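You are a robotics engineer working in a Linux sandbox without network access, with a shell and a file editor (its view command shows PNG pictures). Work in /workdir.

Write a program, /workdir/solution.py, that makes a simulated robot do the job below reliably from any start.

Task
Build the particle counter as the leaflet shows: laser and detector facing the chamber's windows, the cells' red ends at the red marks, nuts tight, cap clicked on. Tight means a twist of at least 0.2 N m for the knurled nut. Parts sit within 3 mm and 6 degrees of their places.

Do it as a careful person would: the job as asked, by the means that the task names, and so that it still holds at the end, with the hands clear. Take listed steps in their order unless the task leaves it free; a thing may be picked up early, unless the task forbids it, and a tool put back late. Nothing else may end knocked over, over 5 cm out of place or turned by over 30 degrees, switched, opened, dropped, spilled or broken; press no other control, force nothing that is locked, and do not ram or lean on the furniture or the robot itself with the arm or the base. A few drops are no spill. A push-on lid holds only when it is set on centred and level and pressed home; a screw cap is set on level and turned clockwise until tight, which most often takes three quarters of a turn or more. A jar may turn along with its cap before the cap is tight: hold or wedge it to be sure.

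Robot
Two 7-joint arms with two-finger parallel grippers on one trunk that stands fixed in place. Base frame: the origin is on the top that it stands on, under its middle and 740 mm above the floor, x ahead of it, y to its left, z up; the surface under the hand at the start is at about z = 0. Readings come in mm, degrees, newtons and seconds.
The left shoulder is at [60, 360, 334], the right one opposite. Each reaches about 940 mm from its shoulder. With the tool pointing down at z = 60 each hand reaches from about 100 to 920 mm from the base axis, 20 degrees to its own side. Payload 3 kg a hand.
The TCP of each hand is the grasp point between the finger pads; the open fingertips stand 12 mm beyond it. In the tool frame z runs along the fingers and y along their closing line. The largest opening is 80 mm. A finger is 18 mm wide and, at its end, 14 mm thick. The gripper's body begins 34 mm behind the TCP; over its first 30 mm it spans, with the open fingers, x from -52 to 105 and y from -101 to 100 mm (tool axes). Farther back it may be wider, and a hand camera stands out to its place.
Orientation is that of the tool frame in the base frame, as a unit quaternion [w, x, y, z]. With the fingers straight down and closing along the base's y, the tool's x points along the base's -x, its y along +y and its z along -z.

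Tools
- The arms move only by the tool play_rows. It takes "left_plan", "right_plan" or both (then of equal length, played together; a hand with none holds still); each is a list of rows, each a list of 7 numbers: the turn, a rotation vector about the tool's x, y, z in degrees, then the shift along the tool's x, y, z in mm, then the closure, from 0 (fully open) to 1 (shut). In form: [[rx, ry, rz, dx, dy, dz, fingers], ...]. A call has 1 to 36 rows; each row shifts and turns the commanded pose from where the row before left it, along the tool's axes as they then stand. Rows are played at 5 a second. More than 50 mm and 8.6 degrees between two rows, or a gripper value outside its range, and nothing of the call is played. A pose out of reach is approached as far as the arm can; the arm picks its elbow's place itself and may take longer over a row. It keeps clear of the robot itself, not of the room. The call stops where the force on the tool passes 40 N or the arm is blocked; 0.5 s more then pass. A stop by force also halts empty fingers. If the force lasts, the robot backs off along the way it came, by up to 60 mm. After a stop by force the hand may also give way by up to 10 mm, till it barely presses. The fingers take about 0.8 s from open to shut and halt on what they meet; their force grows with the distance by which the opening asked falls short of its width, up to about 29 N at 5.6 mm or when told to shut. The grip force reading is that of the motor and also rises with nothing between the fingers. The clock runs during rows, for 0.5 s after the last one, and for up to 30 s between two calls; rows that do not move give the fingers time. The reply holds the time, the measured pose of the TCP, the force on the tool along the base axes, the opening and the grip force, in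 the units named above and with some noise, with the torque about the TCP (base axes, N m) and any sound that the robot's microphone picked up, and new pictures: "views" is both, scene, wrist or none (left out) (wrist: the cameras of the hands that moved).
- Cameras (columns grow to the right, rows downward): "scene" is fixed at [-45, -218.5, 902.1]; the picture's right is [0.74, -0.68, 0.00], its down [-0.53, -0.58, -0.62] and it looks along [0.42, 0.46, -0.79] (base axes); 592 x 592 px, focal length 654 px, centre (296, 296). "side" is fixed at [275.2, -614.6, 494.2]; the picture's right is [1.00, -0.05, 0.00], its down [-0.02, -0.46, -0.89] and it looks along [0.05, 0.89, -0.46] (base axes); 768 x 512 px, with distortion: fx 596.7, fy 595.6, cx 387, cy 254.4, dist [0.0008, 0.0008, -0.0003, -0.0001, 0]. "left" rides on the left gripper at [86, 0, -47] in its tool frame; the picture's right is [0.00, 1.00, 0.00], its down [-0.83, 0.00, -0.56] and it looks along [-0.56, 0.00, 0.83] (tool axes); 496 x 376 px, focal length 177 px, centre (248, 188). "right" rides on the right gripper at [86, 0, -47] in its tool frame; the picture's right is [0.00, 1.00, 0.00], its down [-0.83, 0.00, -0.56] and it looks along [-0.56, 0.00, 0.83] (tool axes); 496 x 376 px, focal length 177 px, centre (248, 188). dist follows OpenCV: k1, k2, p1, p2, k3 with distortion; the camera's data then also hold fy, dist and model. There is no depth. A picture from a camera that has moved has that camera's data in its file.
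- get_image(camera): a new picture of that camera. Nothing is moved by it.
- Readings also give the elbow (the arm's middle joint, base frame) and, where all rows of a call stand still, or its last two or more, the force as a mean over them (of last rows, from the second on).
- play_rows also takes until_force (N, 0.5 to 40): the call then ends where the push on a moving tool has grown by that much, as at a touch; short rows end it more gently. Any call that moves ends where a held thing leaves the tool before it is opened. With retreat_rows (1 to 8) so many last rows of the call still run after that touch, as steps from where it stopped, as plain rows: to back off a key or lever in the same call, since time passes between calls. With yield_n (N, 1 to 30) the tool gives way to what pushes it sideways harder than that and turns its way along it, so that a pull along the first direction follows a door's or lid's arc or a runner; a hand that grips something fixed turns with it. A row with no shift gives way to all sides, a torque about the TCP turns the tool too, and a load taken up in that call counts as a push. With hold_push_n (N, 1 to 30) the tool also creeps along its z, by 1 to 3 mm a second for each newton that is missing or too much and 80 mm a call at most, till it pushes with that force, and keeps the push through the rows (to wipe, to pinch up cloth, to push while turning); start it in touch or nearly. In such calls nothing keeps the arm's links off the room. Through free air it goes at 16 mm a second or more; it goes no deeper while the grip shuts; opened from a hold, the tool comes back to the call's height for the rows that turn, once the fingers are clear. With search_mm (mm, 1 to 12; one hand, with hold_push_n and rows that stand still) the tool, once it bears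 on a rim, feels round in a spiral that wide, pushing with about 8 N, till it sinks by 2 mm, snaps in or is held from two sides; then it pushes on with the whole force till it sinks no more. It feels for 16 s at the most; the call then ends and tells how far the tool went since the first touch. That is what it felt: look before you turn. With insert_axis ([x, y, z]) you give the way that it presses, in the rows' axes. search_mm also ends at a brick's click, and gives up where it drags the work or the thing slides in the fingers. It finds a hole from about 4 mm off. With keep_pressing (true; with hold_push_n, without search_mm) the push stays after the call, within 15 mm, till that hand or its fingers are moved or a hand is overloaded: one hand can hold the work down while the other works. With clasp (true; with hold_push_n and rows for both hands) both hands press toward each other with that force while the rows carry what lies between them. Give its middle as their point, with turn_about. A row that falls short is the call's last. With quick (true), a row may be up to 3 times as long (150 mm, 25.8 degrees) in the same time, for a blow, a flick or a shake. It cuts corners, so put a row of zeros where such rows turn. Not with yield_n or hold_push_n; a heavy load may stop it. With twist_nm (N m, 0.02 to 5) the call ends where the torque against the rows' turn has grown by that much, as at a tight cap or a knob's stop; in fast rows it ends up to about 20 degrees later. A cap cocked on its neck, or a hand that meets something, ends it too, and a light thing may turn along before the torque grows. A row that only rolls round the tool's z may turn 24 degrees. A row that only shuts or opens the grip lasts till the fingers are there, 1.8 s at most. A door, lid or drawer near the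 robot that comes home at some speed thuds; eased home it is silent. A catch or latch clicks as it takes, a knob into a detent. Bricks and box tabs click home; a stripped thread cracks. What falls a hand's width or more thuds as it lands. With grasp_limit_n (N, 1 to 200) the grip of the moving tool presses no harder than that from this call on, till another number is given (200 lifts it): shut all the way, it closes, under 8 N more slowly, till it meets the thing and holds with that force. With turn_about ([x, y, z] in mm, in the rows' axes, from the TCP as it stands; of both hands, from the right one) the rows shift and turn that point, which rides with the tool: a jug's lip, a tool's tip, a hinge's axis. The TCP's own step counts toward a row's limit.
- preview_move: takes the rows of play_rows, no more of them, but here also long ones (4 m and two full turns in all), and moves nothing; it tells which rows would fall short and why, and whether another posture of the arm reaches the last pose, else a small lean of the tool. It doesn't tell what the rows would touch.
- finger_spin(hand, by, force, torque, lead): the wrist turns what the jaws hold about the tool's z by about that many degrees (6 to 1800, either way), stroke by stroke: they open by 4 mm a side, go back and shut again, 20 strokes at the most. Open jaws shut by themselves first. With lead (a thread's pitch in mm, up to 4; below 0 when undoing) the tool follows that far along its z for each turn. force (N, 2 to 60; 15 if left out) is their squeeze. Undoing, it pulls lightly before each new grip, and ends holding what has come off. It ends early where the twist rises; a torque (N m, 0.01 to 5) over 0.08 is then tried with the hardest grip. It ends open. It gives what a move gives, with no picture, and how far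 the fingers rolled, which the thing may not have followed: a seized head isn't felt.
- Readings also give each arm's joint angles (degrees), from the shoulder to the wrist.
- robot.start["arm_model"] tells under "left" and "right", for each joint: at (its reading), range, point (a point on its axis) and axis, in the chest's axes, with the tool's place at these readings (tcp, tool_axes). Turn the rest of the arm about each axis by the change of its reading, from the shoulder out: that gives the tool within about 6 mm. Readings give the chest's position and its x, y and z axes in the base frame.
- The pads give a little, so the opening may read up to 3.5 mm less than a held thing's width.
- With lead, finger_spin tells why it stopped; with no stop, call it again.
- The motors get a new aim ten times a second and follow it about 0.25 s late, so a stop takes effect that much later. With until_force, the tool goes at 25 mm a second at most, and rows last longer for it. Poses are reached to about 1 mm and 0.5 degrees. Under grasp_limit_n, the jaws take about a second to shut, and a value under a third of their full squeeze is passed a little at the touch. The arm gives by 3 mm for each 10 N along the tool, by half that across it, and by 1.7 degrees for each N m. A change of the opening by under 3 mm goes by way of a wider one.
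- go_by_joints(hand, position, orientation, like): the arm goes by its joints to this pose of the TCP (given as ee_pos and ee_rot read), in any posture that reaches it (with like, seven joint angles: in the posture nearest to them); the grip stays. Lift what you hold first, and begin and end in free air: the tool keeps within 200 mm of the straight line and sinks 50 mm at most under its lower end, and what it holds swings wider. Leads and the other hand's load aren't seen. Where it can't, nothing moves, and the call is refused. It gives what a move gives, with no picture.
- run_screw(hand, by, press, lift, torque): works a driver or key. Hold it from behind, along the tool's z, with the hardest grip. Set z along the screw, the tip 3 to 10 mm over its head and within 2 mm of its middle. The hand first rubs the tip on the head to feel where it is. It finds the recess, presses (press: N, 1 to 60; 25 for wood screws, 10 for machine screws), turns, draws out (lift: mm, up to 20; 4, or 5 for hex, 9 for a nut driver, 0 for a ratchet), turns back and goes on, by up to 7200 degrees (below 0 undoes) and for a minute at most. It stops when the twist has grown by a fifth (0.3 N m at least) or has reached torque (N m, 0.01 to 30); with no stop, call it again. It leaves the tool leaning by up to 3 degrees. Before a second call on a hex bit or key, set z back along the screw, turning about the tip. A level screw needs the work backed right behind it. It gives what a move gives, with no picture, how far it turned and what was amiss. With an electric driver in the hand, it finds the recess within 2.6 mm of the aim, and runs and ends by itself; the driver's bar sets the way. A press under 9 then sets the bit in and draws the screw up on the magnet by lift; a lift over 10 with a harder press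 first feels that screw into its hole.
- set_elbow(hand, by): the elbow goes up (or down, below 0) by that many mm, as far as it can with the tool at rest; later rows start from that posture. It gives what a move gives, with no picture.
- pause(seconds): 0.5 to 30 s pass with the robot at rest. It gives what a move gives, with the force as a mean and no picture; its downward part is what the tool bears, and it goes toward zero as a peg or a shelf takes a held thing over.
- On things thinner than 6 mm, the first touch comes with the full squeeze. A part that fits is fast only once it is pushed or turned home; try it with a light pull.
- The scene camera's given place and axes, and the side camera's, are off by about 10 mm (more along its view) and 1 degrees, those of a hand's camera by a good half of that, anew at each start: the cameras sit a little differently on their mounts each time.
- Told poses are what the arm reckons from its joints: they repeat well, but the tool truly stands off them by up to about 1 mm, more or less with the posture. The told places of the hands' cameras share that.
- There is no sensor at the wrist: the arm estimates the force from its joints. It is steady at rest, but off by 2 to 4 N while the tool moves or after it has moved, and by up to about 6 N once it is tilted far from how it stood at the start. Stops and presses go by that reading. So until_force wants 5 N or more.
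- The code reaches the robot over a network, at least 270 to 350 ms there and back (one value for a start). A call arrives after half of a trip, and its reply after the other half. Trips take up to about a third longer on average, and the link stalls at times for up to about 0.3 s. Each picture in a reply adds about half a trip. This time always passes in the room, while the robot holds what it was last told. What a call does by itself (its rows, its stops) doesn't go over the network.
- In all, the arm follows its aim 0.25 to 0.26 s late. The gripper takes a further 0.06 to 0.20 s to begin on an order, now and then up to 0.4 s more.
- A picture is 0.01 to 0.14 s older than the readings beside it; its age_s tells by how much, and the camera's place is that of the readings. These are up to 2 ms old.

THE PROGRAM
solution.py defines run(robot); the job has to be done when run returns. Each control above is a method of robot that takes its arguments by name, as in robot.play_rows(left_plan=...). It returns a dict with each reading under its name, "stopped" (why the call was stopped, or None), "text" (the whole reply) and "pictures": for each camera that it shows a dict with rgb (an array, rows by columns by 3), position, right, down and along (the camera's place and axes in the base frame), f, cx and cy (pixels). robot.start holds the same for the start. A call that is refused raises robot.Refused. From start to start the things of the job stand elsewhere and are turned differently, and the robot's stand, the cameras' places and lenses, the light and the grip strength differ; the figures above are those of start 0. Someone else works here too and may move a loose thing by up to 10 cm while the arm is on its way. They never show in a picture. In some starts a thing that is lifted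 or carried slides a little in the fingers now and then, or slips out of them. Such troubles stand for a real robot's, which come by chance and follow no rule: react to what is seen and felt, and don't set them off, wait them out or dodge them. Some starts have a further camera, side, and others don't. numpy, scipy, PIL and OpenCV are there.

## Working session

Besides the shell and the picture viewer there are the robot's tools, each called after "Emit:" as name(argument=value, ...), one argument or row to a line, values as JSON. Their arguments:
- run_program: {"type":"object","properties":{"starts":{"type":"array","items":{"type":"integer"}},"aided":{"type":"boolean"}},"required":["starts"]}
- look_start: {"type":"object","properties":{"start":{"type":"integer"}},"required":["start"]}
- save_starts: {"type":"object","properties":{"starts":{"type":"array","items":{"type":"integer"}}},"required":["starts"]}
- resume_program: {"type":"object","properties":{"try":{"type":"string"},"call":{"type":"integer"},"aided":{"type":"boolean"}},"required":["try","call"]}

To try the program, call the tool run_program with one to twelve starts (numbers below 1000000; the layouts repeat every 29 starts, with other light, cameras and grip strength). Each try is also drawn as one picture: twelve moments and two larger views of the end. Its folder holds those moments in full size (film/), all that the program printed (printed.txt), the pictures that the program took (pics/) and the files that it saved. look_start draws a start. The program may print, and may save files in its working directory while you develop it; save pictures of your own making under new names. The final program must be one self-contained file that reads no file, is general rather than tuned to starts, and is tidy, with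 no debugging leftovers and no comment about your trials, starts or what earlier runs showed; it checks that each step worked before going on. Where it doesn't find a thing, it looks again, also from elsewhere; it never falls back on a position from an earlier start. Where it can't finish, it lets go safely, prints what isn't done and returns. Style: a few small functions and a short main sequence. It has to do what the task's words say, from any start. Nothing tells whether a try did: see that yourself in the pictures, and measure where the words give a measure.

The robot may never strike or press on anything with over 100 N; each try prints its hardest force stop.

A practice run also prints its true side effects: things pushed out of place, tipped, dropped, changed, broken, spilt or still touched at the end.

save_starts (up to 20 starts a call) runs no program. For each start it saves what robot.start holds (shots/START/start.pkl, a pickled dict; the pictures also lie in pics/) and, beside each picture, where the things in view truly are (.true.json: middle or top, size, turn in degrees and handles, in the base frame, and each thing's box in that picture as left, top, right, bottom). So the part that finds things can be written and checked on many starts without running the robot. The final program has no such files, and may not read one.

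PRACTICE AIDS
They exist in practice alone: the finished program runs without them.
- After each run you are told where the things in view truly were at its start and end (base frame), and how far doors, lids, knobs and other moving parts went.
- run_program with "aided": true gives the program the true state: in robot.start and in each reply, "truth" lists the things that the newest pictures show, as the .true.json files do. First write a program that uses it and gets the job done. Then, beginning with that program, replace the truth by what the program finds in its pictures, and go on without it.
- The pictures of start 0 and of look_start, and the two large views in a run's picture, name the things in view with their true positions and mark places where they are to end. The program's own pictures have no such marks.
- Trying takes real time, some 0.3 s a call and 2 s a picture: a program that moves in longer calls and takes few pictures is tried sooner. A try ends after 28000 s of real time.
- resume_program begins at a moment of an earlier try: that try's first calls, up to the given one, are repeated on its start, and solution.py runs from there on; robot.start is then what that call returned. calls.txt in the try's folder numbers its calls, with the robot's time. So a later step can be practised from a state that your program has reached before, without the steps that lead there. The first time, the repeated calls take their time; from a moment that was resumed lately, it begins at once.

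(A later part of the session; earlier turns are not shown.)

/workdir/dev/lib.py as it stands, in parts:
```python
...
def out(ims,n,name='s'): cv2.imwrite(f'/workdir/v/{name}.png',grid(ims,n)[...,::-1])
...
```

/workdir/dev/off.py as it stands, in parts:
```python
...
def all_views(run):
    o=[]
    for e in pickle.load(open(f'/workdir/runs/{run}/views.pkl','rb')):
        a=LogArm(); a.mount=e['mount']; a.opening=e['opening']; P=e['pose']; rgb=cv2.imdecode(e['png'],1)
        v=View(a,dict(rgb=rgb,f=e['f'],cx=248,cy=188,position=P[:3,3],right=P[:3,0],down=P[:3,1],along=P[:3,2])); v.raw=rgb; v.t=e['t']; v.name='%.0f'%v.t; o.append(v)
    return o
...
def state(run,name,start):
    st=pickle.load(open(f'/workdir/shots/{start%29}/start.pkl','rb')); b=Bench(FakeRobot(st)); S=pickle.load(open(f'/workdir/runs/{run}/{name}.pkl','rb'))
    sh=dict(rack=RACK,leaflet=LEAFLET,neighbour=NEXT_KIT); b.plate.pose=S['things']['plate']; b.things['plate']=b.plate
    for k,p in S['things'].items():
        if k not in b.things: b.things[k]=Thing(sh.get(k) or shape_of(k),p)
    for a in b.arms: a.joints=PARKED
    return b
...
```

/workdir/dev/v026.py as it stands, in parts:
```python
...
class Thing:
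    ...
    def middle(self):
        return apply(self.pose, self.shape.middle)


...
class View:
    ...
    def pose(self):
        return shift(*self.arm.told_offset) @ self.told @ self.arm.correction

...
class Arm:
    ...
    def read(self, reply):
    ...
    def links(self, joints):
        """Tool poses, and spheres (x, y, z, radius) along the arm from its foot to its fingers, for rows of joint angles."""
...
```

```bash
cd /workdir && cat src/i_nuts.py src/k_run.py dev/logger.py dev/L dev/off.py dev/lib.py dev/t9.py dev/t19.py; ls runs | tail -40; df -h /workdir /tmp; free -m; nproc
```

```text
# ---------------------------------------------------------------- nuts

OPEN_ON_NUT, TIGHT = 33, 0.2


def turning_stops(room, seat):
    """(sweep, stop) for an upright hand on a nut: how far it has room to turn, about each heading."""
    poses = seat @ turn(Z, np.arange(0, 360, 2)) @ shift(z=13.5) @ DOWN
    clear = [room.hand_gap(pose, hand_boxes(OPEN_ON_NUT, 26)) > 1.5 for pose in poses]
    sweeps = np.minimum(4 * ndimage.distance_transform_edt(np.tile(clear, 3))[180:360] - 4, 66)
    return [(sweep, best_stop(room, [Stop(200 / sweep, pose, OPEN_ON_NUT, None)], 40))
            for sweep, pose in zip(sweeps, poses) if sweep >= 8]


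def strokes(arm, centre, sweep, count, twist):
    """Turns the nut clockwise in strokes about the centre pose; tells whether it stood against that twist."""
    arm.open_to(OPEN_ON_NUT)
    arm.slide(centre @ turn(Z, -sweep / 2), 60)
    steps, opened = int(np.ceil(sweep / 22)), arm.closure
    rolls = [0, *[sweep / steps / 2] * 2 * steps, 0, 0, *[-sweep / steps] * steps, 0]
    closures = [1] * (2 * steps + 2) + [opened] * (steps + 2)
    rows = [[0, 0, float(roll), 0, 0, 0, closure] for roll, closure in zip(rolls, closures)]
    reply = arm.read(arm.robot.play_rows(**{arm.side + "_plan": rows * min(count, 36 // len(rows))}, twist_nm=twist))
    arm.aim = arm.pose
    arm.open_to(OPEN_ON_NUT)
    log("strokes", count, twist, reply["stopped"], arm.force, step_of(inv(centre) @ arm.pose))
    return "torque" in (reply["stopped"] or "")


def thread_left(bench, name, view):
    """How far the nut still stands above the board."""
    others = bench.others(name)
    view.expect(others)
    nut = best_of(fitted([view], SHAPES["nut"], shift(z=-down) @ bench.seat(name), others, (0.4, 0.4, 4, 0, 0, 0))
                  for down in (0, THREAD / 2, THREAD))
    log(name, "thread", nut.score, nut.pose[Z, 3], view=view, thing=nut)
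    if nut.score < 0.15:
        raise Lost(name)
    bench.things[name] = nut
    return nut.pose[Z, 3] - bench.seat(name)[Z, 3] + THREAD


def tighten(bench, name):
    """Runs the nut down till it stands against the twist asked for; tells whether it is then seen on the board."""
    options = [(stop.cost, sweep, stop, arm) for arm in bench.arms
               for sweep, stop in turning_stops(bench.room(arm, name).around(bench.seat(name)), bench.seat(name))
               if stop.joints is not None]
    if not options:
        raise Trouble("no hand has room to turn the %s" % name)
    _, sweep, stop, arm = min(options, key=lambda option: option[0])
    log(name, "turn", arm.side, sweep, stop.cost, stop.pose[:2, X])
    hover(bench, arm, stop, hand_boxes(arm.opening))
    view = arm.picture(OPEN_ON_NUT)
    thread_left(bench, name, view)
    centre = as_seen(bench, view, stop.pose)
    if not arm.slide(centre, 25, until_force=10):
        raise NoWay("the hand does not get down to the %s" % name)
    tight = False
    for _ in range(32):
        if strokes(arm, centre, sweep, 5, TIGHT):
            for _ in range(2):
                strokes(arm, centre, min(sweep, 22), 1, 2 * TIGHT)
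            tight = strokes(arm, centre, min(sweep, 22), 1, TIGHT)
            if tight:
                break
    arm.slide(shift(z=LIFT) @ centre, 60)
    return thread_left(bench, name, arm.picture()) < 2.5 and tight


# ---------------------------------------------------------------- the job

def run(robot):
    bench, undone = Bench(robot), list(SEATS)
    try:
        bench.survey()
        for name in SEATS:
            persist(bench, clear_away, name)
        for name in SEATS:
            persist(bench, install, name)
            if kind_of(name) == "nut":
                persist(bench, tighten, name)
            undone.remove(name)
    except (Trouble, robot.Refused) as trouble:
        print("Not done: %s (%s)." % (", ".join(undone), trouble))
    with contextlib.suppress(Trouble, robot.Refused):
        let_go(bench)
        for arm in bench.arms:
            bench.park(arm)
import re,pickle,time,traceback
np.set_printoptions(suppress=True,linewidth=200)
_LOG=[]; _T0=time.time()
def _fmt(a):
    if isinstance(a,(np.ndarray,list,tuple)) and len(a) and not isinstance(a[0],str): return '['+' '.join('%.1f'%x for x in np.ravel(a))+']'
    if isinstance(a,(float,np.floating)): return '%.2f'%a
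    return re.sub(r'stopped in row \d+ \(\w+ hand\): ','',str(a)).replace('the force on the tool changed by as much as was asked','F')[:40].split(';')[0]
_BENCH=[]
def log(*a,view=None,thing=None):
    t=_BENCH[0].now() if _BENCH else 0
    line='%.0f '%t+' '.join(map(_fmt,a))
    with open('log.txt','a') as f: f.write(line+'\n')
    if view is not None: _LOG.append(dict(line=line,view=_VIEWS.index(view),name=a[0],thing=None if thing is None else thing.pose,things={k:t.pose for k,t in _BENCH[0].things.items()}))
_vi=View.__init__
_VIEWS=[]
def _init(self,arm,picture): _vi(self,arm,picture); self.raw=picture['rgb']; self.t=arm.reply['t']; _VIEWS.append(self)
View.__init__=_init
Bench.now=lambda self:max(a.reply['t'] for a in self.arms)
_bi=Bench.__init__
def _binit(self,robot): _bi(self,robot); _BENCH[:]=[self]
Bench.__init__=_binit
def save_state(b,name):
    pickle.dump(dict(things={k:t.pose for k,t in b.things.items()},arms=[dict(offset=a.offset,told_offset=a.told_offset,told_mount=a.told_mount,correction=a.correction,closure=a.closure) for a in b.arms]),open(name,'wb'))
def load_state(b,name):
    S=pickle.load(open(name,'rb')); sh=dict(rack=RACK,leaflet=LEAFLET,neighbour=NEXT_KIT); b.plate.pose=S['things']['plate']; b.things['plate']=b.plate
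    for k,p in S['things'].items():
        if k not in b.things: b.things[k]=Thing(sh.get(k) or shape_of(k),p)
    for a,d in zip(b.arms,S['arms']): a.__dict__.update(d); a.read(a.robot.start); a.aim=a.pose
def finish():
    pickle.dump([dict(png=cv2.imencode('.png',np.uint8(v.raw))[1],pose=v.pose,mount=v.arm.mount,opening=v.opening,f=v.focal,t=v.t,side=v.arm.side) for v in _VIEWS],open('views.pkl','wb'))
    pickle.dump(_LOG,open('log.pkl','wb')); print('real %.0f s, cpu %.0f s'%(time.time()-_T0,time.process_time()))

_sw=Arm.swing
def _swing(self,joints,pose):
    j0=self.joints; res='ok'
    try: _sw(self,joints,pose)
    except self.robot.Refused as e: res='refused '+str(e)[:40].replace(' ','_'); raise
    except Trouble: res='stopped'; log('STOPPED',self.side,j0.round(),joints.round(),self.joints.round()); heard(self); raise
    finally:
        with open('swings.txt','a') as f: f.write(' '.join([self.side]+['%.1f'%x for x in np.r_[j0,joints,self.joints]]+[res])+'\n')
Arm.swing=_swing
def resumed(robot,path):
    robot.start['pictures']={h:robot.get_image(camera=h)['pictures'][h] for h in('left','right')}
    b=Bench(robot); load_state(b,'/workdir/runs/'+path+'.pkl'); return b
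def heard(arm):
    extra=[l for l in arm.reply['text'].split('\n') if not l.startswith(('t:','left_','right_','chest','left joints allow','right joints allow')) and 'changed by as much' not in l]
    with open('log.txt','a') as f:
        for l in extra:
            if l.strip(): f.write('      > '+l[:260]+'\n')
    return ''

_fa=Bench.find_all
def _find_all(self,views): _fa(self,views); save_state(self,'found.pkl'); log('found',len(views))
Bench.find_all=_find_all
_ps=persist
def persist(b,step,name):
    _ps(b,step,name)
    if step is not clear_away: b.arms[0].robot.pause(seconds=0.5); save_state(b,name.replace(' ','')+('t' if step is tighten else '')+'.pkl'); log(name,'DONE',step.__name__)
_sv=Bench.survey
def _survey(self): _sv(self); save_state(self,'survey.pkl'); log('surveyed')
Bench.survey=_survey
_run=run
def run(robot):
    try: _run(robot)
    except Exception: traceback.print_exc(-3)
    finally: finish()
def go_on(robot,path,names):
    b=resumed(robot,path)
    try:
        for name in names:
            persist(b,install,name)
            if kind_of(name)=='nut': persist(b,tighten,name)
    except Exception: traceback.print_exc(-3)
    finally: finish()
#!/bin/sh
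# L run from to [grep -v pattern]
awk -v a=$2 -v b=$3 '/^[0-9]/{t=$1} t>=a && t<=b' /workdir/runs/$1/log.txt | uniq | grep -v "lifted None\|commanded pose is now\| seat \[\|${4:-zzzz}" | sed 's/-0\.0\b/0/g; s/\b0\.0\b/0/g' | cut -c1-150
exec(open('/workdir/dev/lib.py').read())
import json
for f in sorted(glob.glob('/workdir/src/[f-k]*.py')): exec(compile(open(f).read(),f,'exec'),globals())
class FakeRobot:
    def __init__(s,start): s.start=start
def offline(n):
    """Bench and views of a recorded survey"""
    F=pickle.load(open(f'/workdir/dev/{n}.pkl','rb')); b=Bench(FakeRobot(F['start'])); A={a.side:a for a in b.arms}; V=[]
    for d in F['D']:
        a=A[d['side']]; a.pose=d['pose']; a.opening=d['opening']; v=View(a,d['pic']); v.name=d['name']; v.raw=d['pic']['rgb']; V.append(v)
    b.plate.pose,_=find_plate(V[:2]); first=True
    for a in b.arms[::-1]:
        W=[v for v in V if v.arm is a and v.name[:3]=='cal']; a.align(W); pose=calibrate(a,W,b.plate.pose)
        if first: b.plate.pose=shift(*pose[:2,3])@turn(Z,step_of(pose)[5]); first=False
        a.shift_frame(b.plate.pose[:3,3]-pose[:3,3]); a.joints=PARKED
    b.things.update(plate=b.plate,neighbour=Thing(NEXT_KIT,b.plate.pose))
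    b.things['leaflet']=find_leaflet(V[:2],b.plate,b.others())
    return b,V,F['start']['truth']
def mosaic(V,y0,z=8,s=1.0):
    x,y=np.meshgrid(np.arange(680,-20,-s),np.arange(y0+600,y0-600,-s),indexing='ij'); P=np.stack([x,y,0*x+z],-1); best=np.full(x.shape,1e9); im=np.zeros(x.shape+(3,),'u1')
    for v in V:
        px=v.pixels(P); c,r=np.moveaxis(np.int32(px.clip(0,v.size-1)+.5),-1,0); d=norm(P-v.pose[:3,3]); q=d*(d/v.pose[2,3])**2
        ok=v.inside(px)&(v.tops[r,c]<900)&(q<best); im[ok]=sample(v.raw,px)[ok]; best[ok]=q[ok]
    return im
def with_things(n):
    b,V,tr=offline(n)
    for k,p in pickle.load(open(f'/workdir/dev/{n}_things.pkl','rb')).items():
        if k not in b.things: b.things[k]=Thing(RACK if k=='rack' else shape_of(k),p)
    return b,V,tr
class LogArm:
    told_offset=np.zeros(3); correction=np.eye(4); pose=None
def logged_old(run):
    o=[]
    for e in pickle.load(open(f'/workdir/runs/{run}/log.pkl','rb')):
        a=LogArm(); a.mount=e['mount']; a.opening=e['opening']; P=e['pose']
        v=View(a,dict(rgb=e['rgb'],f=176.6,cx=248,cy=188,position=P[:3,3],right=P[:3,0],down=P[:3,1],along=P[:3,2])); v.raw=e['rgb']; v.name=' '.join(e['line'].split('[')[0].split())
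        sh=dict(rack=RACK,leaflet=LEAFLET,neighbour=NEXT_KIT,plate=PLATE,post=POST,left=ARM_FOOT,right=ARM_FOOT)
        v.things={k:Thing(sh.get(k) or shape_of(k),p) for k,p in e['things'].items()}; v.part=e['name']
        v.thing=None if e['thing'] is None else Thing(v.things[e['name']].shape,e['thing']); v.others=[t for k,t in v.things.items() if k!=e['name']]; o.append(v)
    return o
FIXED=dict(rack=RACK,leaflet=LEAFLET,neighbour=NEXT_KIT,plate=PLATE,post=POST,left=ARM_FOOT,right=ARM_FOOT)
def all_views(run):
    o=[]
    for e in pickle.load(open(f'/workdir/runs/{run}/views.pkl','rb')):
        a=LogArm(); a.mount=e['mount']; a.opening=e['opening']; P=e['pose']; rgb=cv2.imdecode(e['png'],1)
        v=View(a,dict(rgb=rgb,f=e['f'],cx=248,cy=188,position=P[:3,3],right=P[:3,0],down=P[:3,1],along=P[:3,2])); v.raw=rgb; v.t=e['t']; v.name='%.0f'%v.t; o.append(v)
    return o
def logged(run):
    o=[]; A=all_views(run)
    for e in pickle.load(open(f'/workdir/runs/{run}/log.pkl','rb')):
        v=copy.copy(A[e['view']]); v.name=' '.join(e['line'].split('[')[0].split())
        v.things={k:Thing(FIXED.get(k) or shape_of(k),p) for k,p in e['things'].items()}; v.part=e['name']
        v.thing=None if e['thing'] is None else Thing(v.things[e['name']].shape,e['thing']); v.others=[t for k,t in v.things.items() if k!=e['name']]; o.append(v)
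    return o
def show(V,n=5,size=300,mm=None,gain=1.2): out([over(v,[v.thing],mm or v.thing.shape.radius*2.2+25,size,gain,v.others) for v in V],n)
def state(run,name,start):
    st=pickle.load(open(f'/workdir/shots/{start%29}/start.pkl','rb')); b=Bench(FakeRobot(st)); S=pickle.load(open(f'/workdir/runs/{run}/{name}.pkl','rb'))
    sh=dict(rack=RACK,leaflet=LEAFLET,neighbour=NEXT_KIT); b.plate.pose=S['things']['plate']; b.things['plate']=b.plate
    for k,p in S['things'].items():
        if k not in b.things: b.things[k]=Thing(sh.get(k) or shape_of(k),p)
    for a in b.arms: a.joints=PARKED
    return b
def pic_views(run,start,last):
    """survey views of an old run, from its pics folder"""
    S=pickle.load(open(f'/workdir/runs/{run}/survey.pkl','rb')); o=[]
    for f in sorted(glob.glob(f'/workdir/runs/{run}/pics/*.json')):
        k,side=f.split('/')[-1][:-5].split('_')
        if side not in('left','right') or not 0<int(k)<=last: continue
        d=S['arms'][side=='right']; a=LogArm(); a.told_offset=d['told_offset']; a.correction=d['correction']; a.mount=d['told_mount']@d['correction']; a.opening=80
        p=json.load(open(f)); p['rgb']=cv2.imread(f[:-4]+'png')[...,::-1].copy(); v=View(a,p); v.raw=p['rgb']; v.name=k+side[0]; o.append(v)
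    return o
import os; os.environ["OMP_NUM_THREADS"]=os.environ["OPENBLAS_NUM_THREADS"]="1"
import pickle,sys,time,glob
import numpy as np
np.set_printoptions(suppress=True,linewidth=170,precision=2)
for f in sorted(glob.glob('/workdir/src/*.py')):
    if f.split('/')[-1][0] in 'abcde': exec(compile(open(f).read(),f,'exec'),globals())
def grid(ims,n):
    h=max(i.shape[0] for i in ims); w=max(i.shape[1] for i in ims)
    ims=[np.pad(i,((0,h-i.shape[0]),(0,w-i.shape[1]),(0,0))) for i in ims]
    while len(ims)%n: ims.append(ims[0]*0)
    return np.vstack([np.hstack(ims[k:k+n]) for k in range(0,len(ims),n)])
def out(ims,n,name='s'): cv2.imwrite(f'/workdir/v/{name}.png',grid(ims,n)[...,::-1])
class FakeArm:
    def __init__(s,side):
        s.side=side; s.pose=None; s.told_offset=np.zeros(3); s.correction=np.eye(4); s.opening=80
    @property
    def mount(s): return s.told_mount@s.correction
def load(name):
    """views of a data file, with fake arms"""
    F=pickle.load(open(f'/workdir/dev/{name}.pkl','rb')); arms={h:FakeArm(h) for h in('left','right')}; V=[]
    if 'D' in F: D=F['D']
    else:
        D=[]
        for n,s in F.items():
            w,x,y,z=s['rot']; T=shift(*s['pos']); T[:3,:3]=Rotation.from_quat([x,y,z,w]).as_matrix(); D.append(dict(pic=s['pic'],side=s['h'],pose=T,opening=s['w'],name=n))
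    for h,a in arms.items():
        W=[d for d in D if d['side']==h]
        A=np.vstack([np.c_[camera_pose(d['pic'])[:3,:3],np.eye(3)] for d in W]); b=np.concatenate([d['pose'][:3,3]-d['pic']['position'] for d in W])
        a.bias=np.linalg.lstsq(A,b,rcond=None)[0][3:]; a.told_offset=a.bias.copy()
        a.told_mount=motion(np.mean([step_of(inv(d['pose'])@shift(*a.bias)@camera_pose(d['pic'])) for d in W],0))
    for d in D:
        a=arms[d['side']]; a.opening=d['opening']; v=View(a,d['pic']); v.name=d['name']; v.raw=d['pic']['rgb']; V.append(v)
    return V,arms,F.get('start')
def draw(v,things,others=(),f=3,box=None,matches=False,gain=1,size=None):
    im=cv2.resize(np.clip(v.raw*float(gain),0,255).astype('u1'),None,fx=f,fy=f,interpolation=cv2.INTER_CUBIC); P=[]
    for t in things:
        rest=[o for o in (*things,*others) if o is not t]
        pts,pix,nor,ch=v.outline(t,rest); P.append(pix)
        for p in pix: cv2.circle(im,tuple(((p+.5)*f*16-8).round().astype(int)),8,(0,255,0),-1,cv2.LINE_AA,4)
        if matches:
            _,_,tg,tr=v.match(t,rest,2)
            for p in tg[tr>.3]: cv2.circle(im,tuple(((p+.5)*f*16-8).round().astype(int)),8,(255,0,255),-1,cv2.LINE_AA,4)
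    if box:
        c=v.pixels(things[0].middle); c=((c+.5)*f).astype(int); h=int(box*f/2)
        im=np.pad(im,((h,h),(h,h),(0,0))); c=np.clip(c,0,np.array(im.shape[1::-1])-2*h); im=im[c[1]:c[1]+2*h,c[0]:c[0]+2*h]
    im=np.ascontiguousarray(im[::-1,::-1])
    if size: im=cv2.resize(im,(size,size),interpolation=cv2.INTER_AREA)
    cv2.putText(im,getattr(v,'name',''),(3,14),0,.45,(255,255,0),1); return im
_cache={}
def data(n):
    if n not in _cache:
        V,arms,st=load(n); C=pickle.load(open('/workdir/dev/cal.pkl','rb'))[n]; T0=shift(*C['left'][0][:2,3])
        for h,a in arms.items(): a.correction=C[h][1]; a.told_offset=a.bias+T0[:3,3]-C[h][0][:3,3]
        st=st or pickle.load(open(f'/workdir/shots/{n[1:]}/start.pkl','rb'))
        tr=st.get('truth')
        if tr is None:
            import json; tr={}
            for f in glob.glob(f'/workdir/shots/{n[1:]}/**/*.true.json',recursive=True):
                j=json.load(open(f)); j=j if isinstance(j,list) else j.get('things')
                for t in j: tr[t['name'],tuple(t['centre'])]=t
            tr=list(tr.values())
        _cache[n]=V,T0,tr
    return _cache[n]
def crop(v,c,mm,size=300,gain=1):
    d=norm(np.array(c)-v.pose[:3,3]); cam=v.pose.copy(); z=unit(np.array(c)-cam[:3,3]); x=unit(np.cross(z,[0,0,1.])); y=np.cross(z,x)
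    g=(np.arange(size)+.5-size/2)*mm/size; Pp=np.array(c)+g[None,:,None]*x+g[:,None,None]*y
    im=cv2.remap(np.ascontiguousarray(v.raw),np.float32(v.pixels(Pp)),None,cv2.INTER_CUBIC); im=np.clip(im*float(gain),0,255).astype('u1')
    cv2.putText(im,f'{v.name} {d:.0f}',(3,14),0,.45,(255,255,0),1); return im,(np.array(c),x,y,mm/size)
def nearest(V,c,n,pad=15):
    W=[v for v in V if v.inside(v.pixels(np.array(c,float)),pad) and v.cast([],v.pixels(np.array([c],float)))[1][0]<0]
    return sorted(W,key=lambda v:norm(np.array(c)-v.pose[:3,3]))[:n]
def over(v,things,mm,size=300,gain=1,others=()):
    c=things[0].middle; im,(c,x,y,s)=crop(v,c,mm,size,gain); z=np.cross(x,y)
    for t in things:
        pts=apply(t.pose,v.outline(t,[o for o in (*things,*others) if o is not t])[0])-v.pose[:3,3]; pts=pts*(((c-v.pose[:3,3])@z)/(pts@z))[:,None]+v.pose[:3,3]-c
        for p in np.c_[pts@x,pts@y]/s+size/2-.5: cv2.circle(im,tuple((p*16).round().astype(int)),6,(0,255,0),-1,cv2.LINE_AA,4)
    return im
TN={'chamber':'scattering chamber','laser':'laser module','sleeve':'sheath sleeve','jet':'sample jet','capsule':'exhaust capsule','pump':'air pump','cell':'battery cell','spacer':'spacer sleeve',
 'white lens':'shaping lens','red lens':'aperture plate','blue lens':'focusing lens','green lens':'detector plate','purple lens':'collecting lens','yellow lens':'beam stop'}
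def true_things(tr):
    o=[]
    for n,m in TN.items():
        for t in tr:
            if t['name']==m and not t['tilt']: th=Thing(SHAPES[n],shift(*t['centre'])@turn(Z,t['yaw']+90)@shift(*-SHAPES[n].middle)); th.name=n; o.append(th)
    return o
cv2.setNumThreads(1)
exec(open('/workdir/dev/off.py').read())
for n in sys.argv[1:]:
    b,V,tr=offline(n); t0=time.time(); TT=true_things(tr); txt=[]; ims=[]
    b.find_all(V); pickle.dump({k:t.pose for k,t in b.things.items()},open(f"/workdir/dev/{n}_things.pkl","wb"))
    for name,th in b.things.items():
        if name in('post','left','right','plate','neighbour','leaflet'): continue
        e=[(norm(o.middle-th.middle),th.shape.angle_between(o.pose,th.pose)) for o in TT if o.name==name.rstrip(' 12')]
        if 'lens' in name: continue
        sp=getattr(th,'support',(0,0))
        far=[o.score for o in b.spare.get(name,[]) if norm(o.middle-th.middle)>15 and name[-1]!='1']
        txt.append(f'{name[:4]} {getattr(th,"score",0)*100:.0f}({max(far,default=0)*100:.0f})'+('' if abs(th.pose[2,2])>.9999 else ' T%.0f'%np.degrees(np.arccos(th.pose[2,2])))+(' e%.1f %.0f'%min(e) if e and (min(e)[0]>1.5 or min(e)[1]>4) else ''))
        ims.append(over(closest(V,th.middle,1)[0] if closest(V,th.middle,1) else nearest(V,th.middle,1)[0],[th],2.4*th.shape.radius+15,150,1.2,b.others(name)))
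    print(n,'%.0fs'%(time.time()-t0),' | '.join(txt)); out(ims,10,n)
import json,glob,numpy as np
for n in range(29):
    tr={}
    for f in glob.glob(f'/workdir/shots/{n}/**/*.true.json',recursive=True):
        j=json.load(open(f)); j=j if isinstance(j,list) else j.get('things')
        for t in j: tr[t['name'],tuple(t['centre'])]=t
    o=[]
    for (name,c),t in tr.items():
        d=np.hypot(c[0]-60,abs(c[1])-360); p=np.hypot(c[0],c[1])
        if d<200: o.append(f"{name.split()[-1]}({c[0]:.0f},{c[1]:.0f})d{d:.0f}")
        if p<130: o.append(f"{name.split()[-1]}({c[0]:.0f},{c[1]:.0f})p{p:.0f}")
        if t['tilt']: o.append(f"{name.split()[-1]}T{t['tilt']:.0f}")
        if abs(c[1])>560: o.append(f"{name.split()[-1]}({c[0]:.0f},{c[1]:.0f})far")
    print(n,len(tr),' '.join(o))
010_start9
011_start13
011_start3
012_start1
012_start10
012_start17
012_start28
012_start8
013_start9
014_start9
015_start9
016_start0
016_start13
016_start9
017_start9
018_start13
018_start2
018_start5
018_start9
019_start9
020_start9
021_start9
022_start9
023_start9
024_start13
024_start15
024_start19
025_start9
026_start11
026_start12
026_start14
026_start16
026_start18
026_start21
026_start22
026_start23
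026_start25
026_start27
026_start6
026_start7
Filesystem      Size  Used Avail Use% Mounted on
/dev/vda        252G  3.2G   78G   4% /
/dev/vda        252G  3.2G   78G   4% /
               total        used        free      shared  buff/cache   available
Mem:            3984         355        3563          13         290        3629
Swap:              0           0           0
2
```

```bash
cd /workdir && dev/L 026_start16 0 9999 "head pan\| plan \| shut \| down \|in hand\|seen" | cut -c1-130 | head -120; ls runs/026_start16
```

```text
118 found 26
118 board surveyed 0.56 [398.7 -311.6 5.9] 1.00
118 chamber surveyed 0.15 [268.3 -303.6 23.1] 1.00
167 chamber located [-19.9 -17.1] [240.5 -340.3 23.0] [0 0 1.0]
200 chamber located [-5.9] [418.8 -134.7 23.0] [0 0 -1.0]
219 chamber located [-21.8] [300.7 -357.1 22.3] [0 1.0 0]
310 chamber located [38.3] [471.0 172.8 22.0] [-1.0 0 0]
310 pump surveyed 0.62 [505.5 -332.3 21.9] 1.00
310 nut 1 surveyed 0.62 [187.1 -115.8 7.1] 1.00
310 nut 2 surveyed 0.62 [139.3 -59.3 7.1] 1.00
310 rack surveyed 0.59 [325.1 227.7 10.5] 1.00
310 laser surveyed 0.60 [190.0 264.4 18.0] 1.00
310 sleeve surveyed 0.50 [124.0 200.1 11.5] 1.00
310 stand surveyed 0.61 [232.8 50.1 11.1] 1.00
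310 tray surveyed -0.12 [264.8 -315.7 10.5] 1.00
310 cell 1 surveyed 0.76 [219.6 -179.5 8.9] 1.00
310 cell 2 surveyed 0.73 [278.5 -213.3 8.9] 1.00
310 capsule surveyed 0.66 [453.6 84.3 35.5] 1.00
310 spacer 1 surveyed 0.67 [473.3 -128.4 7.0] 1.00
310 spacer 2 surveyed 0.68 [69.3 57.4 6.0] 0.98
348 spacer 2 located [54.8 59.5] [68.9 57.1 5.8] [-0.1 0 1.0]
348 cap surveyed 0.50 [558.3 214.4 7.0] 1.00
348 jet surveyed 0.20 [267.4 -280.3 7.8] 0.00
378 jet located [23.9 17.6] [250.4 -276.4 7.8] [0 1.0 0]
422 jet located [19.8] [240.7 -348.9 7.8] [0 1.0 0]
472 jet located [26.3] [252.2 -276.4 7.8] [0 1.0 0]
569 jet located [30.4] [259.4 -276.9 7.8] [0 1.0 0]
569 surveyed
599 capsule lowered F [0.3 0.1 -0.2] [-0.6 -0.8 0.9] 
604 chamber no plan
788 chamber lowered F [0 -0.2 0.1] [0.7 -0.7 2.3] 
792 chamber no plan
799 chamber TROUBLE Lost chamber
816 chamber located [62.0 37.4] [451.5 204.6 23.1] [0 0 1.0]
839 chamber lowered F [0.3 -0.2 3.7] [1.1 -0.5 1.3] 
      > the left tool went since the first touch: [-5.0, 0.9, 0.3]
856 chamber pressed None [-4.7 0.7 4.2] [2.2 -4.2 5.8] 
863 chamber SLID
872 chamber lowered F [-0.5 -0.2 0] [1.0 0.4 0.2] 
937 chamber DONE install
997 laser lowered F [0 -0.2 -0.2] [-1.0 -0.8 1.2] 
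1002 laser DONE install
1027 white lens lowered F [-0.2 0.2 -0.1] [-2.1 0.1 1.9] 
1031 white lens DONE install
1055 red lens lowered F [0.3 -0.4 0] [-3.0 -0.7 1.8] 
1060 red lens DONE install
1083 blue lens lowered F [0.4 0.4 -0.2] [-2.6 -0.2 1.9] 
1087 blue lens DONE install
1110 green lens lowered F [0.1 0.2 0] [-1.6 -0.8 1.3] 
1115 green lens DONE install
1140 purple lens lowered F [0.8 0.2 -0.3] [-1.4 -2.0 1.0] 
1145 purple lens DONE install
1171 yellow lens lowered F [-0.1 -0.2 0.1] [-2.3 0.4 1.4] 
1176 yellow lens DONE install
1200 sleeve lowered F [0.3 0.3 -0.4] [-0.9 -1.6 1.3] 
1204 sleeve DONE install
1204 jet no plan
1264 cell 2 lowered F [-0.3 -0.4 0.1] [-1.8 -0.1 1.4] 
1269 jet TROUBLE Lost cell 2
1292 cell 2 located [70.3 74.9] [333.9 -463.9 9.8] [-1.0 0 0]
1292 jet no plan
1348 spacer 1 lowered F [0.3 -0.5 -0.3] [0.6 -0.4 1.5] 
1352 jet no plan
1395 cell 1 SLID
1404 cell 1 lowered F [0 -1.2 -1.5] [0 -1.7 0.8] 
1408 jet no plan
1448 cell 1 SLID
1457 cell 1 lowered F [0.9 0.6 -1.2] [-0.2 -0.5 1.5] 
1461 jet no plan
1498 cell 1 SLID
1507 cell 1 lowered F [-1.3 -0.2 -0.9] [0.6 -0.8 2.0] 
1512 jet no plan
1548 cell 1 SLID
1557 cell 1 lowered F [0.3 0.5 -0.1] [-0.6 -1.1 2.1] 
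1561 jet no plan
1604 cell 1 SLID
1613 cell 1 lowered F [0.7 -0.2 -0.1] [0.6 -1.8 2.7] 
1617 jet no plan
1661 cell 1 lowered F [-0.2 -0.7 -0.1] [-0.2 -0.1 2.7] 
bluelens.pkl
calls.txt
chamber.pkl
film
film.png
found.pkl
greenlens.pkl
laser.pkl
log.pkl
log.txt
pics
printed.txt
purplelens.pkl
redlens.pkl
sleeve.pkl
solution.py
survey.pkl
swings.txt
views.pkl
whitelens.pkl
yellowlens.pkl
```

```bash
cd /workdir && python dev/t19.py; for s in 7 18 21 22 27; do echo == $s; dev/L 026_start$s 0 9999 "head pan\| plan \| shut \| down \|in hand\|seen\|surveyed 0.[4-9]" | cut -c1-130 | head -32; done
```

```text
0 16 lens(341,579)far stop(338,606)far module(488,589)far sleeve(501,674)far sleeve(204,249)d182
1 16 lens(357,592)far stop(362,619)far plate(352,565)far chamber(263,698)far capsule(197,256)d172 cellT147
2 16 chamber(221,366)d161
3 16 lens(362,697)far plate(366,643)far lens(370,589)far stop(359,724)far lens(368,616)far plate(364,670)far chamber(226,670)far sleeve(467,704)far capsule(95,545)d188 cell(113,20)p115
4 16 lens(339,689)far plate(341,635)far lens(342,581)far stop(339,716)far lens(342,608)far plate(340,662)far chamber(172,638)far sleeve(525,682)far capsule(278,568)far cell(81,169)d192 sleeve(158,433)d122
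5 16 module(201,376)d142 cell(109,-205)d163 cell(228,-300)d178
6 16 sleeve(185,279)d149 cell(188,-269)d157 cellT80
7 16 module(388,622)far capsule(220,436)d177 sleeve(140,192)d186 sleeve(172,329)d116
8 16 chamber(197,283)d157 capsule(241,399)d185 capsuleT91 pump(65,-60)p88 cell(116,-225)d146 sleeve(128,232)d145
9 16 chamber(228,331)d170 cell(146,-242)d146 sleeve(109,55)p122
10 16 chamber(205,403)d151 sleeve(114,40)p121 capsule(143,214)d168 cellT166 cell(101,-200)d165
11 16 lens(352,615)far plate(353,561)far stop(351,642)far plate(352,588)far chamber(98,493)d138 sleeve(234,590)far jet(224,247)d199 capsule(428,563)far cell(121,7)p121
12 16 capsule(158,203)d185 pump(120,-238)d136
13 16 module(120,-32)p124 jetT90 cell(226,-285)d182
14 16 chamber(55,176)d184 jet(204,312)d152 cellT57
15 16 
16 16 module(191,264)d162 sleeve(124,200)d172 sleeve(70,57)p90
17 16 chamber(210,323)d154
18 16 plate(245,327)d188 lens(222,278)d182 lens(233,302)d182 plate(257,351)d197 chamber(196,473)d177 cell(158,-205)d183
19 16 cell(180,-231)d176
20 16 chamber(159,198)d190 cellT45
21 16 lens(421,668)far plate(425,614)far lens(429,561)far stop(419,695)far lens(427,587)far plate(423,641)far module(574,627)far chamber(282,728)far sleeve(137,592)far
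22 16 chamber(223,305)d172 cell(168,-230)d169 sleeve(176,370)d116
23 16 jet(162,254)d147
24 16 cellT8
25 16 chamber(124,217)d157 sleeve(189,-273)d156
26 16 chamber(127,208)d166 cell(254,-362)d194
27 16 module(194,288)d152 chamber(198,371)d138 cell(146,-227)d158
28 16 module(107,-51)p119 capsuleT20
== 7
114 found 26
114 sleeve surveyed 0.36 [281.3 351.4 11.5] 1.00
163 sleeve located [36.3 45.7] [281.7 351.1 11.5] [0 0 1.0]
163 stand surveyed 0.39 [230.0 249.9 11.1] 1.00
163 jet surveyed 0.02 [218.2 494.1 3.3] 0.71
182 jet located [-8.2 -14.9] [215.2 449.1 20.1] [0 0 1.0]
227 jet located [2.7] [218.4 480.6 27.3] [0.6 0.1 -0.8]
244 jet located [13.6] [374.6 438.4 7.8] [0 1.0 0]
== 18
126 found 26
126 jet surveyed 0.39 [411.6 413.8 20.1] 1.00
172 jet located [37.0 37.7] [411.5 413.3 20.1] [0 0 1.0]
172 surveyed
172 chamber no plan
196 STOPPED left [40.0 18.0 -56.0 159.0 -91.0 25.0 34.0] [49.0 40.0 -65.0 155.0 -118.0 -2.0 54.0] [42.0 21.0 -58.0 159.0 -95.0 21.
      > stops so far: 1, the hardest at 40 N
196 chamber TROUBLE Trouble the left arm was stopped on its way
212 chamber located [62.1 70.1] [353.9 544.5 22.3] [0 0 1.0]
      > stops so far: 1, the hardest at 40 N
251 chamber lowered F [0.1 -0.1 -0.3] [0.5 -1.0 0.5] 
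255 chamber DONE install
272 laser TROUBLE Trouble the laser cannot be set down
306 laser located [55.4 -4.3] [311.9 471.3 18.0] [0 0 1.0]
      > stops so far: 1, the hardest at 40 N
342 laser lowered F [0.7 -0.6 0.6] [1.0 0.9 3.0] 
346 laser DONE install
346 white lens no plan
== 21
140 found 25
140 capsule surveyed 0.36 [381.2 263.0 35.5] 1.00
186 capsule located [24.9 24.0] [381.4 263.2 35.5] [0 0 1.0]
219 capsule located [25.1] [381.4 263.2 35.5] [0 0 1.0]
240 capsule located [-0.1] [327.1 351.4 26.4] [0 -0.3 1.0]
322 capsule located [25.1] [381.2 263.1 35.5] [0 0 1.0]
338 capsule located [25.4] [381.2 263.3 35.5] [0 0 1.0]
361 capsule located [-3.9] [328.2 351.0 27.5] [0 0 1.0]
380 capsule located [-5.6] [423.4 664.9 12.5] [0 1.0 0]
380 surveyed
419 capsule lowered F [0.4 0.7 -0.2] [-1.2 0.7 1.1] 
435 chamber TROUBLE Lost chamber
453 chamber located [42.6 -4.5] [347.1 772.8 22.0] [-1.0 0 0]
453 chamber no plan
== 22
115 found 26
115 stand surveyed 0.39 [233.0 164.7 11.0] 1.00
115 jet surveyed 0.32 [231.1 103.6 7.8] 0.00
163 jet located [34.9 33.5] [233.5 104.8 7.8] [0 1.0 0]
163 surveyed
186 capsule lowered F [0.5 0.3 -0.1] [1.6 1.1 0.4] 
218 chamber lowered F [-0.4 0.2 -0.1] [-0.7 0.4 1.1] 
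222 chamber DONE install
252 laser lowered F [0.1 0.1 0.3] [1.0 0.9 0.6] 
257 laser DONE install
285 white lens lowered F [0.3 0.7 0] [1.4 -0.4 1.9] 
290 white lens DONE install
317 red lens lowered F [0 0.1 0.1] [1.1 -0.5 2.1] 
322 red lens DONE install
346 blue lens lowered F [0.1 0.2 0.1] [0.6 -0.4 1.0] 
351 blue lens DONE install
405 green lens lowered F [0.1 0.4 0.2] [0.4 0.2 1.6] 
410 green lens DONE install
436 purple lens lowered F [-0.3 0.3 0.1] [0.7 0 1.6] 
441 purple lens DONE install
469 yellow lens lowered F [0 0.3 0.1] [1.2 1.0 1.4] 
474 yellow lens DONE install
500 sleeve lowered F [0.3 -0.5 -0.2] [-0.2 0.1 1.6] 
505 sleeve DONE install
505 jet no plan
555 nut 1 lowered F [0.6 0.3 -0.2] [0.1 0.6 1.4] 
560 jet no plan
== 27
123 found 26
123 capsule surveyed 0.28 [340.4 -42.1 35.5] 1.00
171 capsule located [32.5 32.5] [340.3 -42.1 35.5] [0 0 1.0]
171 jet surveyed 0.31 [360.0 93.2 28.1] 1.00
187 jet located [29.5 29.8] [360.1 93.1 28.1] [0 0 1.0]
187 surveyed
208 jet lowered F [-0.4 -0.2 0.3] [-0.4 0.1 0.5] 
232 capsule lowered F [0.4 -0.5 -0.1] [-0.4 0.1 1.2] 
```

```bash
cd /workdir && ls runs/026_start18 runs/026_start18/film | head -30; grep -n "" runs/026_start18/calls.txt | awk -F'[: ]+' '1' | sed -n '60,100p' | cut -c1-200; grep -n stopped runs/026_start18/swings.txt runs/026_start14/swings.txt runs/026_start12/swings.txt; tail -5 runs/026_start14/log.txt | cut -c1-300
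```

```text
runs/026_start18:
chamber.pkl
found.pkl
laser.pkl
log.txt
pics
printed.txt
solution.py
survey.pkl
swings.txt
runs/026_start18/swings.txt:42:left 40.2 18.5 -56.1 159.4 -91.1 25.3 33.7 49.4 40.1 -65.0 154.6 -118.4 -1.7 54.4 42.3 21.3 -58.3 158.9 -94.7 21.1 35.2 stopped
runs/026_start14/swings.txt:39:left 33.0 -14.5 3.5 162.9 -5.0 54.9 -189.3 59.4 8.8 -67.4 162.3 -149.9 -28.0 -1.0 61.6 8.7 -70.3 163.0 -147.2 -27.4 -5.4 stopped
runs/026_start12/swings.txt:111:left 55.3 25.9 -61.4 137.9 -2.9 21.8 75.4 44.1 24.6 -50.5 130.6 -11.0 30.2 91.0 44.7 24.8 -51.1 130.9 -10.5 29.6 90.6 stopped
169 jet surveyed 0.35 [203.6 311.5 20.1] -1.00
188 STOPPED left [33.0 -14.0 4.0 163.0 -5.0 55.0 -189.0] [59.0 9.0 -67.0 162.0 -150.0 -28.0 -1.0] [62.0 9.0 -70.0 163.0 -147.0 -27.0 -5.0]
      > the left forearm leant on something, up to 14 N
      > stops so far: 1
      > stopped (left hand): the arm was blocked (forearm on something outside); the commanded pose is now the measured onels: cannot access 'runs/026_start18/film': No such file or directory
grep: runs/026_start18/calls.txt: No such file or directory
```

```bash
cd /workdir && ls runs/026_start18/pics | sed -n '26,50p' | tr '\n' ' '; cat runs/026_start18/printed.txt | head; sed -n '38,46p' runs/026_start18/swings.txt; python - <<'E'
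exec(open('/workdir/dev/off.py').read())
b=state('026_start18','survey',18)
a=b.arms[0]
print({k:t.middle.round().tolist() for k,t in b.things.items() if k in('plate','leaflet','chamber','rack','laser')})
for q in ([40.2,18.5,-56.1,159.4,-91.1,25.3,33.7],[42.3,21.3,-58.3,158.9,-94.7,21.1,35.2],[49.4,40.1,-65.0,154.6,-118.4,-1.7,54.4]):
    T,S=a.links(np.array(q)); print(T[0][:3].round(2)); print(S[0][6:].round().astype(int).tolist())
E
```

```text
026_right.png 030_right.json 030_right.png 033_right.json 033_right.png 037_right.json 037_right.png 041_right.json 041_right.png 043_right.json 043_right.png 047_left.json 047_left.png 050_left.json 050_left.png 052_left.json 052_left.png 055_left.json 055_left.png 058_left.json 058_left.png 060_left.json 060_left.png 063_left.json 063_left.png left 19.5 -5.8 -35.2 169.5 -33.7 59.4 -8.0 28.2 -23.1 -45.1 169.1 -38.6 76.4 -5.0 26.0 -22.1 -42.4 169.0 -37.3 75.8 -5.8 ok
left 26.0 -22.1 -42.4 169.0 -37.3 75.8 -5.8 58.5 61.8 -74.0 149.9 -145.6 -28.7 75.0 26.0 -22.1 -42.4 169.0 -37.3 75.8 -5.8 refused it_found_no_way_there;_nothing_moved
left 26.0 -22.1 -42.4 169.0 -37.3 75.8 -5.8 42.3 19.8 -58.2 159.4 -91.5 23.5 34.6 40.2 18.5 -56.1 159.4 -91.1 25.3 33.7 ok
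left 40.2 18.5 -56.1 159.4 -91.1 25.3 33.7 58.5 61.8 -74.0 149.9 -145.6 -28.7 75.0 40.2 18.5 -56.1 159.4 -91.1 25.3 33.7 refused it_found_no_way_there;_nothing_moved
left 40.2 18.5 -56.1 159.4 -91.1 25.3 33.7 49.4 40.1 -65.0 154.6 -118.4 -1.7 54.4 42.3 21.3 -58.3 158.9 -94.7 21.1 35.2 stopped
left 47.3 3.6 -65.9 163.1 -91.2 34.3 22.8 -80.1 -38.9 65.4 167.9 53.7 44.9 -5.0 -81.9 -41.1 67.3 167.4 56.0 47.1 -6.7 ok
left -81.8 -41.0 67.3 167.4 55.9 47.1 -6.7 -53.2 -17.5 33.1 165.6 18.5 30.5 77.0 -52.2 -17.3 32.0 165.6 17.8 30.3 77.6 ok
left -52.2 -17.3 32.0 165.6 17.8 30.3 77.5 10.1 -30.0 0.0 90.0 0.0 120.0 69.2 11.2 -30.0 -0.6 90.0 -0.4 119.8 69.6 ok
left 11.2 -30.0 -0.6 90.0 -0.4 119.8 69.6 75.1 32.1 -93.2 137.0 23.1 48.8 79.0 74.8 32.6 -93.1 136.8 24.1 49.2 78.4 ok
{'plate': [371.0, 50.0, 18.0], 'leaflet': [578.0, 56.0, 134.0], 'chamber': [194.0, 474.0, 23.0], 'rack': [250.0, 339.0, 10.0], 'laser': [313.0, 474.0, 18.0]}
[[ -0.74   0.67  -0.   354.91]
 [  0.5    0.55   0.67 523.88]
 [  0.45   0.49  -0.74  57.02]]
[[89, 336, 448, 75], [113, 315, 543, 72], [200, 371, 634, 68], [227, 268, 605, 68], [302, 361, 553, 70], [320, 386, 479, 72], [376, 416, 420, 60], [394, 440, 351, 58], [409, 469, 276, 62], [330, 446, 265, 74], [355, 364, 236, 56], [355, 414, 180, 60], [357, 470, 115, 59], [402, 522, 137, 53], [308, 444, 69, 52], [286, 522, 153, 25], [355, 519, 62, 39]]
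[[ -0.71   0.7    0.03 355.35]
 [  0.55   0.53   0.65 520.87]
 [  0.44   0.47  -0.76  52.19]]
[[92, 331, 446, 75], [119, 306, 539, 72], [209, 358, 630, 68], [234, 257, 596, 68], [309, 352, 547, 70], [326, 380, 473, 72], [381, 409, 414, 60], [397, 435, 345, 58], [412, 467, 271, 62], [331, 450, 262, 74], [349, 365, 234, 56], [351, 414, 178, 60], [355, 468, 111, 59], [403, 518, 132, 53], [304, 444, 66, 52], [288, 524, 149, 25], [355, 516, 58, 39]]
[[ -0.55   0.83  -0.   318.76]
 [  0.69   0.46   0.57 518.25]
 [  0.47   0.31  -0.82  32.84]]
[[110, 301, 426, 75], [152, 253, 502, 72], [259, 278, 586, 68], [273, 190, 521, 68], [349, 292, 492, 70], [359, 336, 426, 72], [406, 363, 359, 60], [416, 404, 296, 58], [425, 452, 231, 62], [345, 469, 248, 74], [320, 382, 231, 56], [319, 425, 169, 60], [321, 471, 96, 59], [377, 516, 105, 53], [261, 451, 62, 52], [268, 541, 137, 25], [319, 514, 39, 39]]
```

```bash
cd /workdir && ls runs/026_start14/film; tail -8 runs/026_start14/calls.txt | cut -c1-250; python - <<'E'
exec(open('/workdir/dev/off.py').read())
b=state('026_start14','found',14)
a=b.arms[0]
print({k:t.middle.round().tolist() for k,t in b.things.items() if k in('plate','leaflet','chamber','rack','laser','jet')})
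for q in ([61.6,8.7,-70.3,163.0,-147.2,-27.4,-5.4],):
    T,S=a.links(np.array(q)); print(T[0][:3].round(2)); print(S[0][6:].round().astype(int).tolist())
E
```

```text
00_0s.png
01_10s.png
02_22s.png
03_39s.png
04_52s.png
05_62s.png
06_76s.png
07_89s.png
08_100s.png
09_153s.png
10_175s.png
11_188s.png
63 163.0 s go_by_joints
64 168.4 s go_by_joints
65 169.4 s play_rows
66 175.0 s go_by_joints
67 176.1 s play_rows
68 181.3 s go_by_joints
69 182.3 s play_rows
70 188.1 s go_by_joints
{'plate': [371.0, -50.0, 18.0], 'leaflet': [611.0, -48.0, 134.0], 'chamber': [54.0, 176.0, 23.0], 'rack': [316.0, 215.0, 11.0], 'laser': [198.0, 186.0, 18.0], 'jet': [204.0, 312.0, 20.0]}
[[  0.81   0.57  -0.14 232.48]
 [  0.56  -0.82  -0.13 322.81]
 [ -0.19   0.03  -0.98 107.39]]
[[68, 344, 453, 75], [76, 331, 552, 72], [155, 384, 650, 68], [171, 277, 634, 68], [262, 354, 581, 70], [286, 360, 505, 72], [334, 334, 438, 60], [357, 340, 366, 58], [382, 350, 290, 62], [323, 408, 291, 74], [266, 355, 343, 56], [256, 345, 269, 60], [241, 332, 185, 59], [281, 274, 169, 53], [201, 388, 166, 52], [318, 384, 161, 25], [233, 324, 114, 39]]
```

View /workdir/runs/026_start14/film.png

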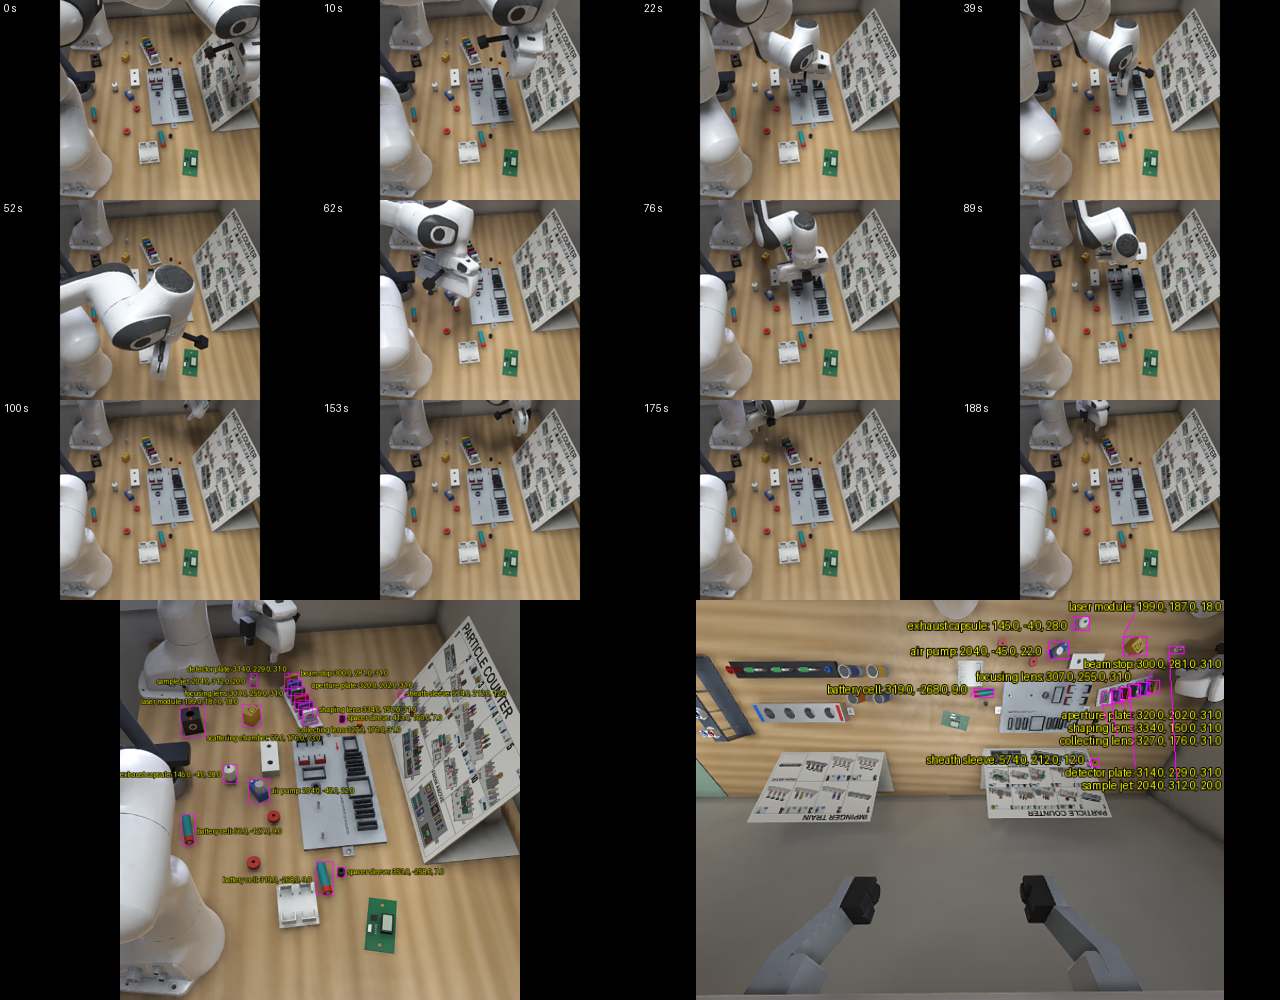

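```bash
cd /workdir && ls shots/14/pics shots/2/pics shots/6/pics | grep png; rm -f v/s.png; python - <<'E'
exec(open('/workdir/dev/off.py').read())
V=all_views('026_start14')
W=[v for v in V if v.pose[1,2]>0.15 or v.pose[1,3]>300]
print([(v.name,v.pose[:3,3].round().tolist(),v.pose[:3,2].round(2).tolist()) for v in W])
ims=[np.ascontiguousarray(v.raw[::-1,::-1]) for v in W[-6:]]
out(ims,3)
E
```

```text
000_left.png
000_right.png
000_scene.png
000_side.png
000_left.png
000_right.png
000_scene.png
000_side.png
000_left.png
000_right.png
000_scene.png
000_side.png
[('22', [334.0, -155.0, 144.0], [0.1, 0.56, -0.83]), ('53', [394.0, -451.0, 288.0], [-0.61, 0.16, -0.78]), ('85', [310.0, -125.0, 144.0], [0.29, 0.48, -0.83]), ('105', [322.0, 361.0, 270.0], [0.02, -0.05, -1.0]), ('161', [588.0, 130.0, 215.0], [-0.07, 0.37, -0.93]), ('169', [594.0, 333.0, 194.0], [-0.09, -0.55, -0.83]), ('176', [172.0, 367.0, 177.0], [0.19, -0.32, -0.93]), ('182', [351.0, 136.0, 163.0], [-0.55, 0.65, -0.53])]
```

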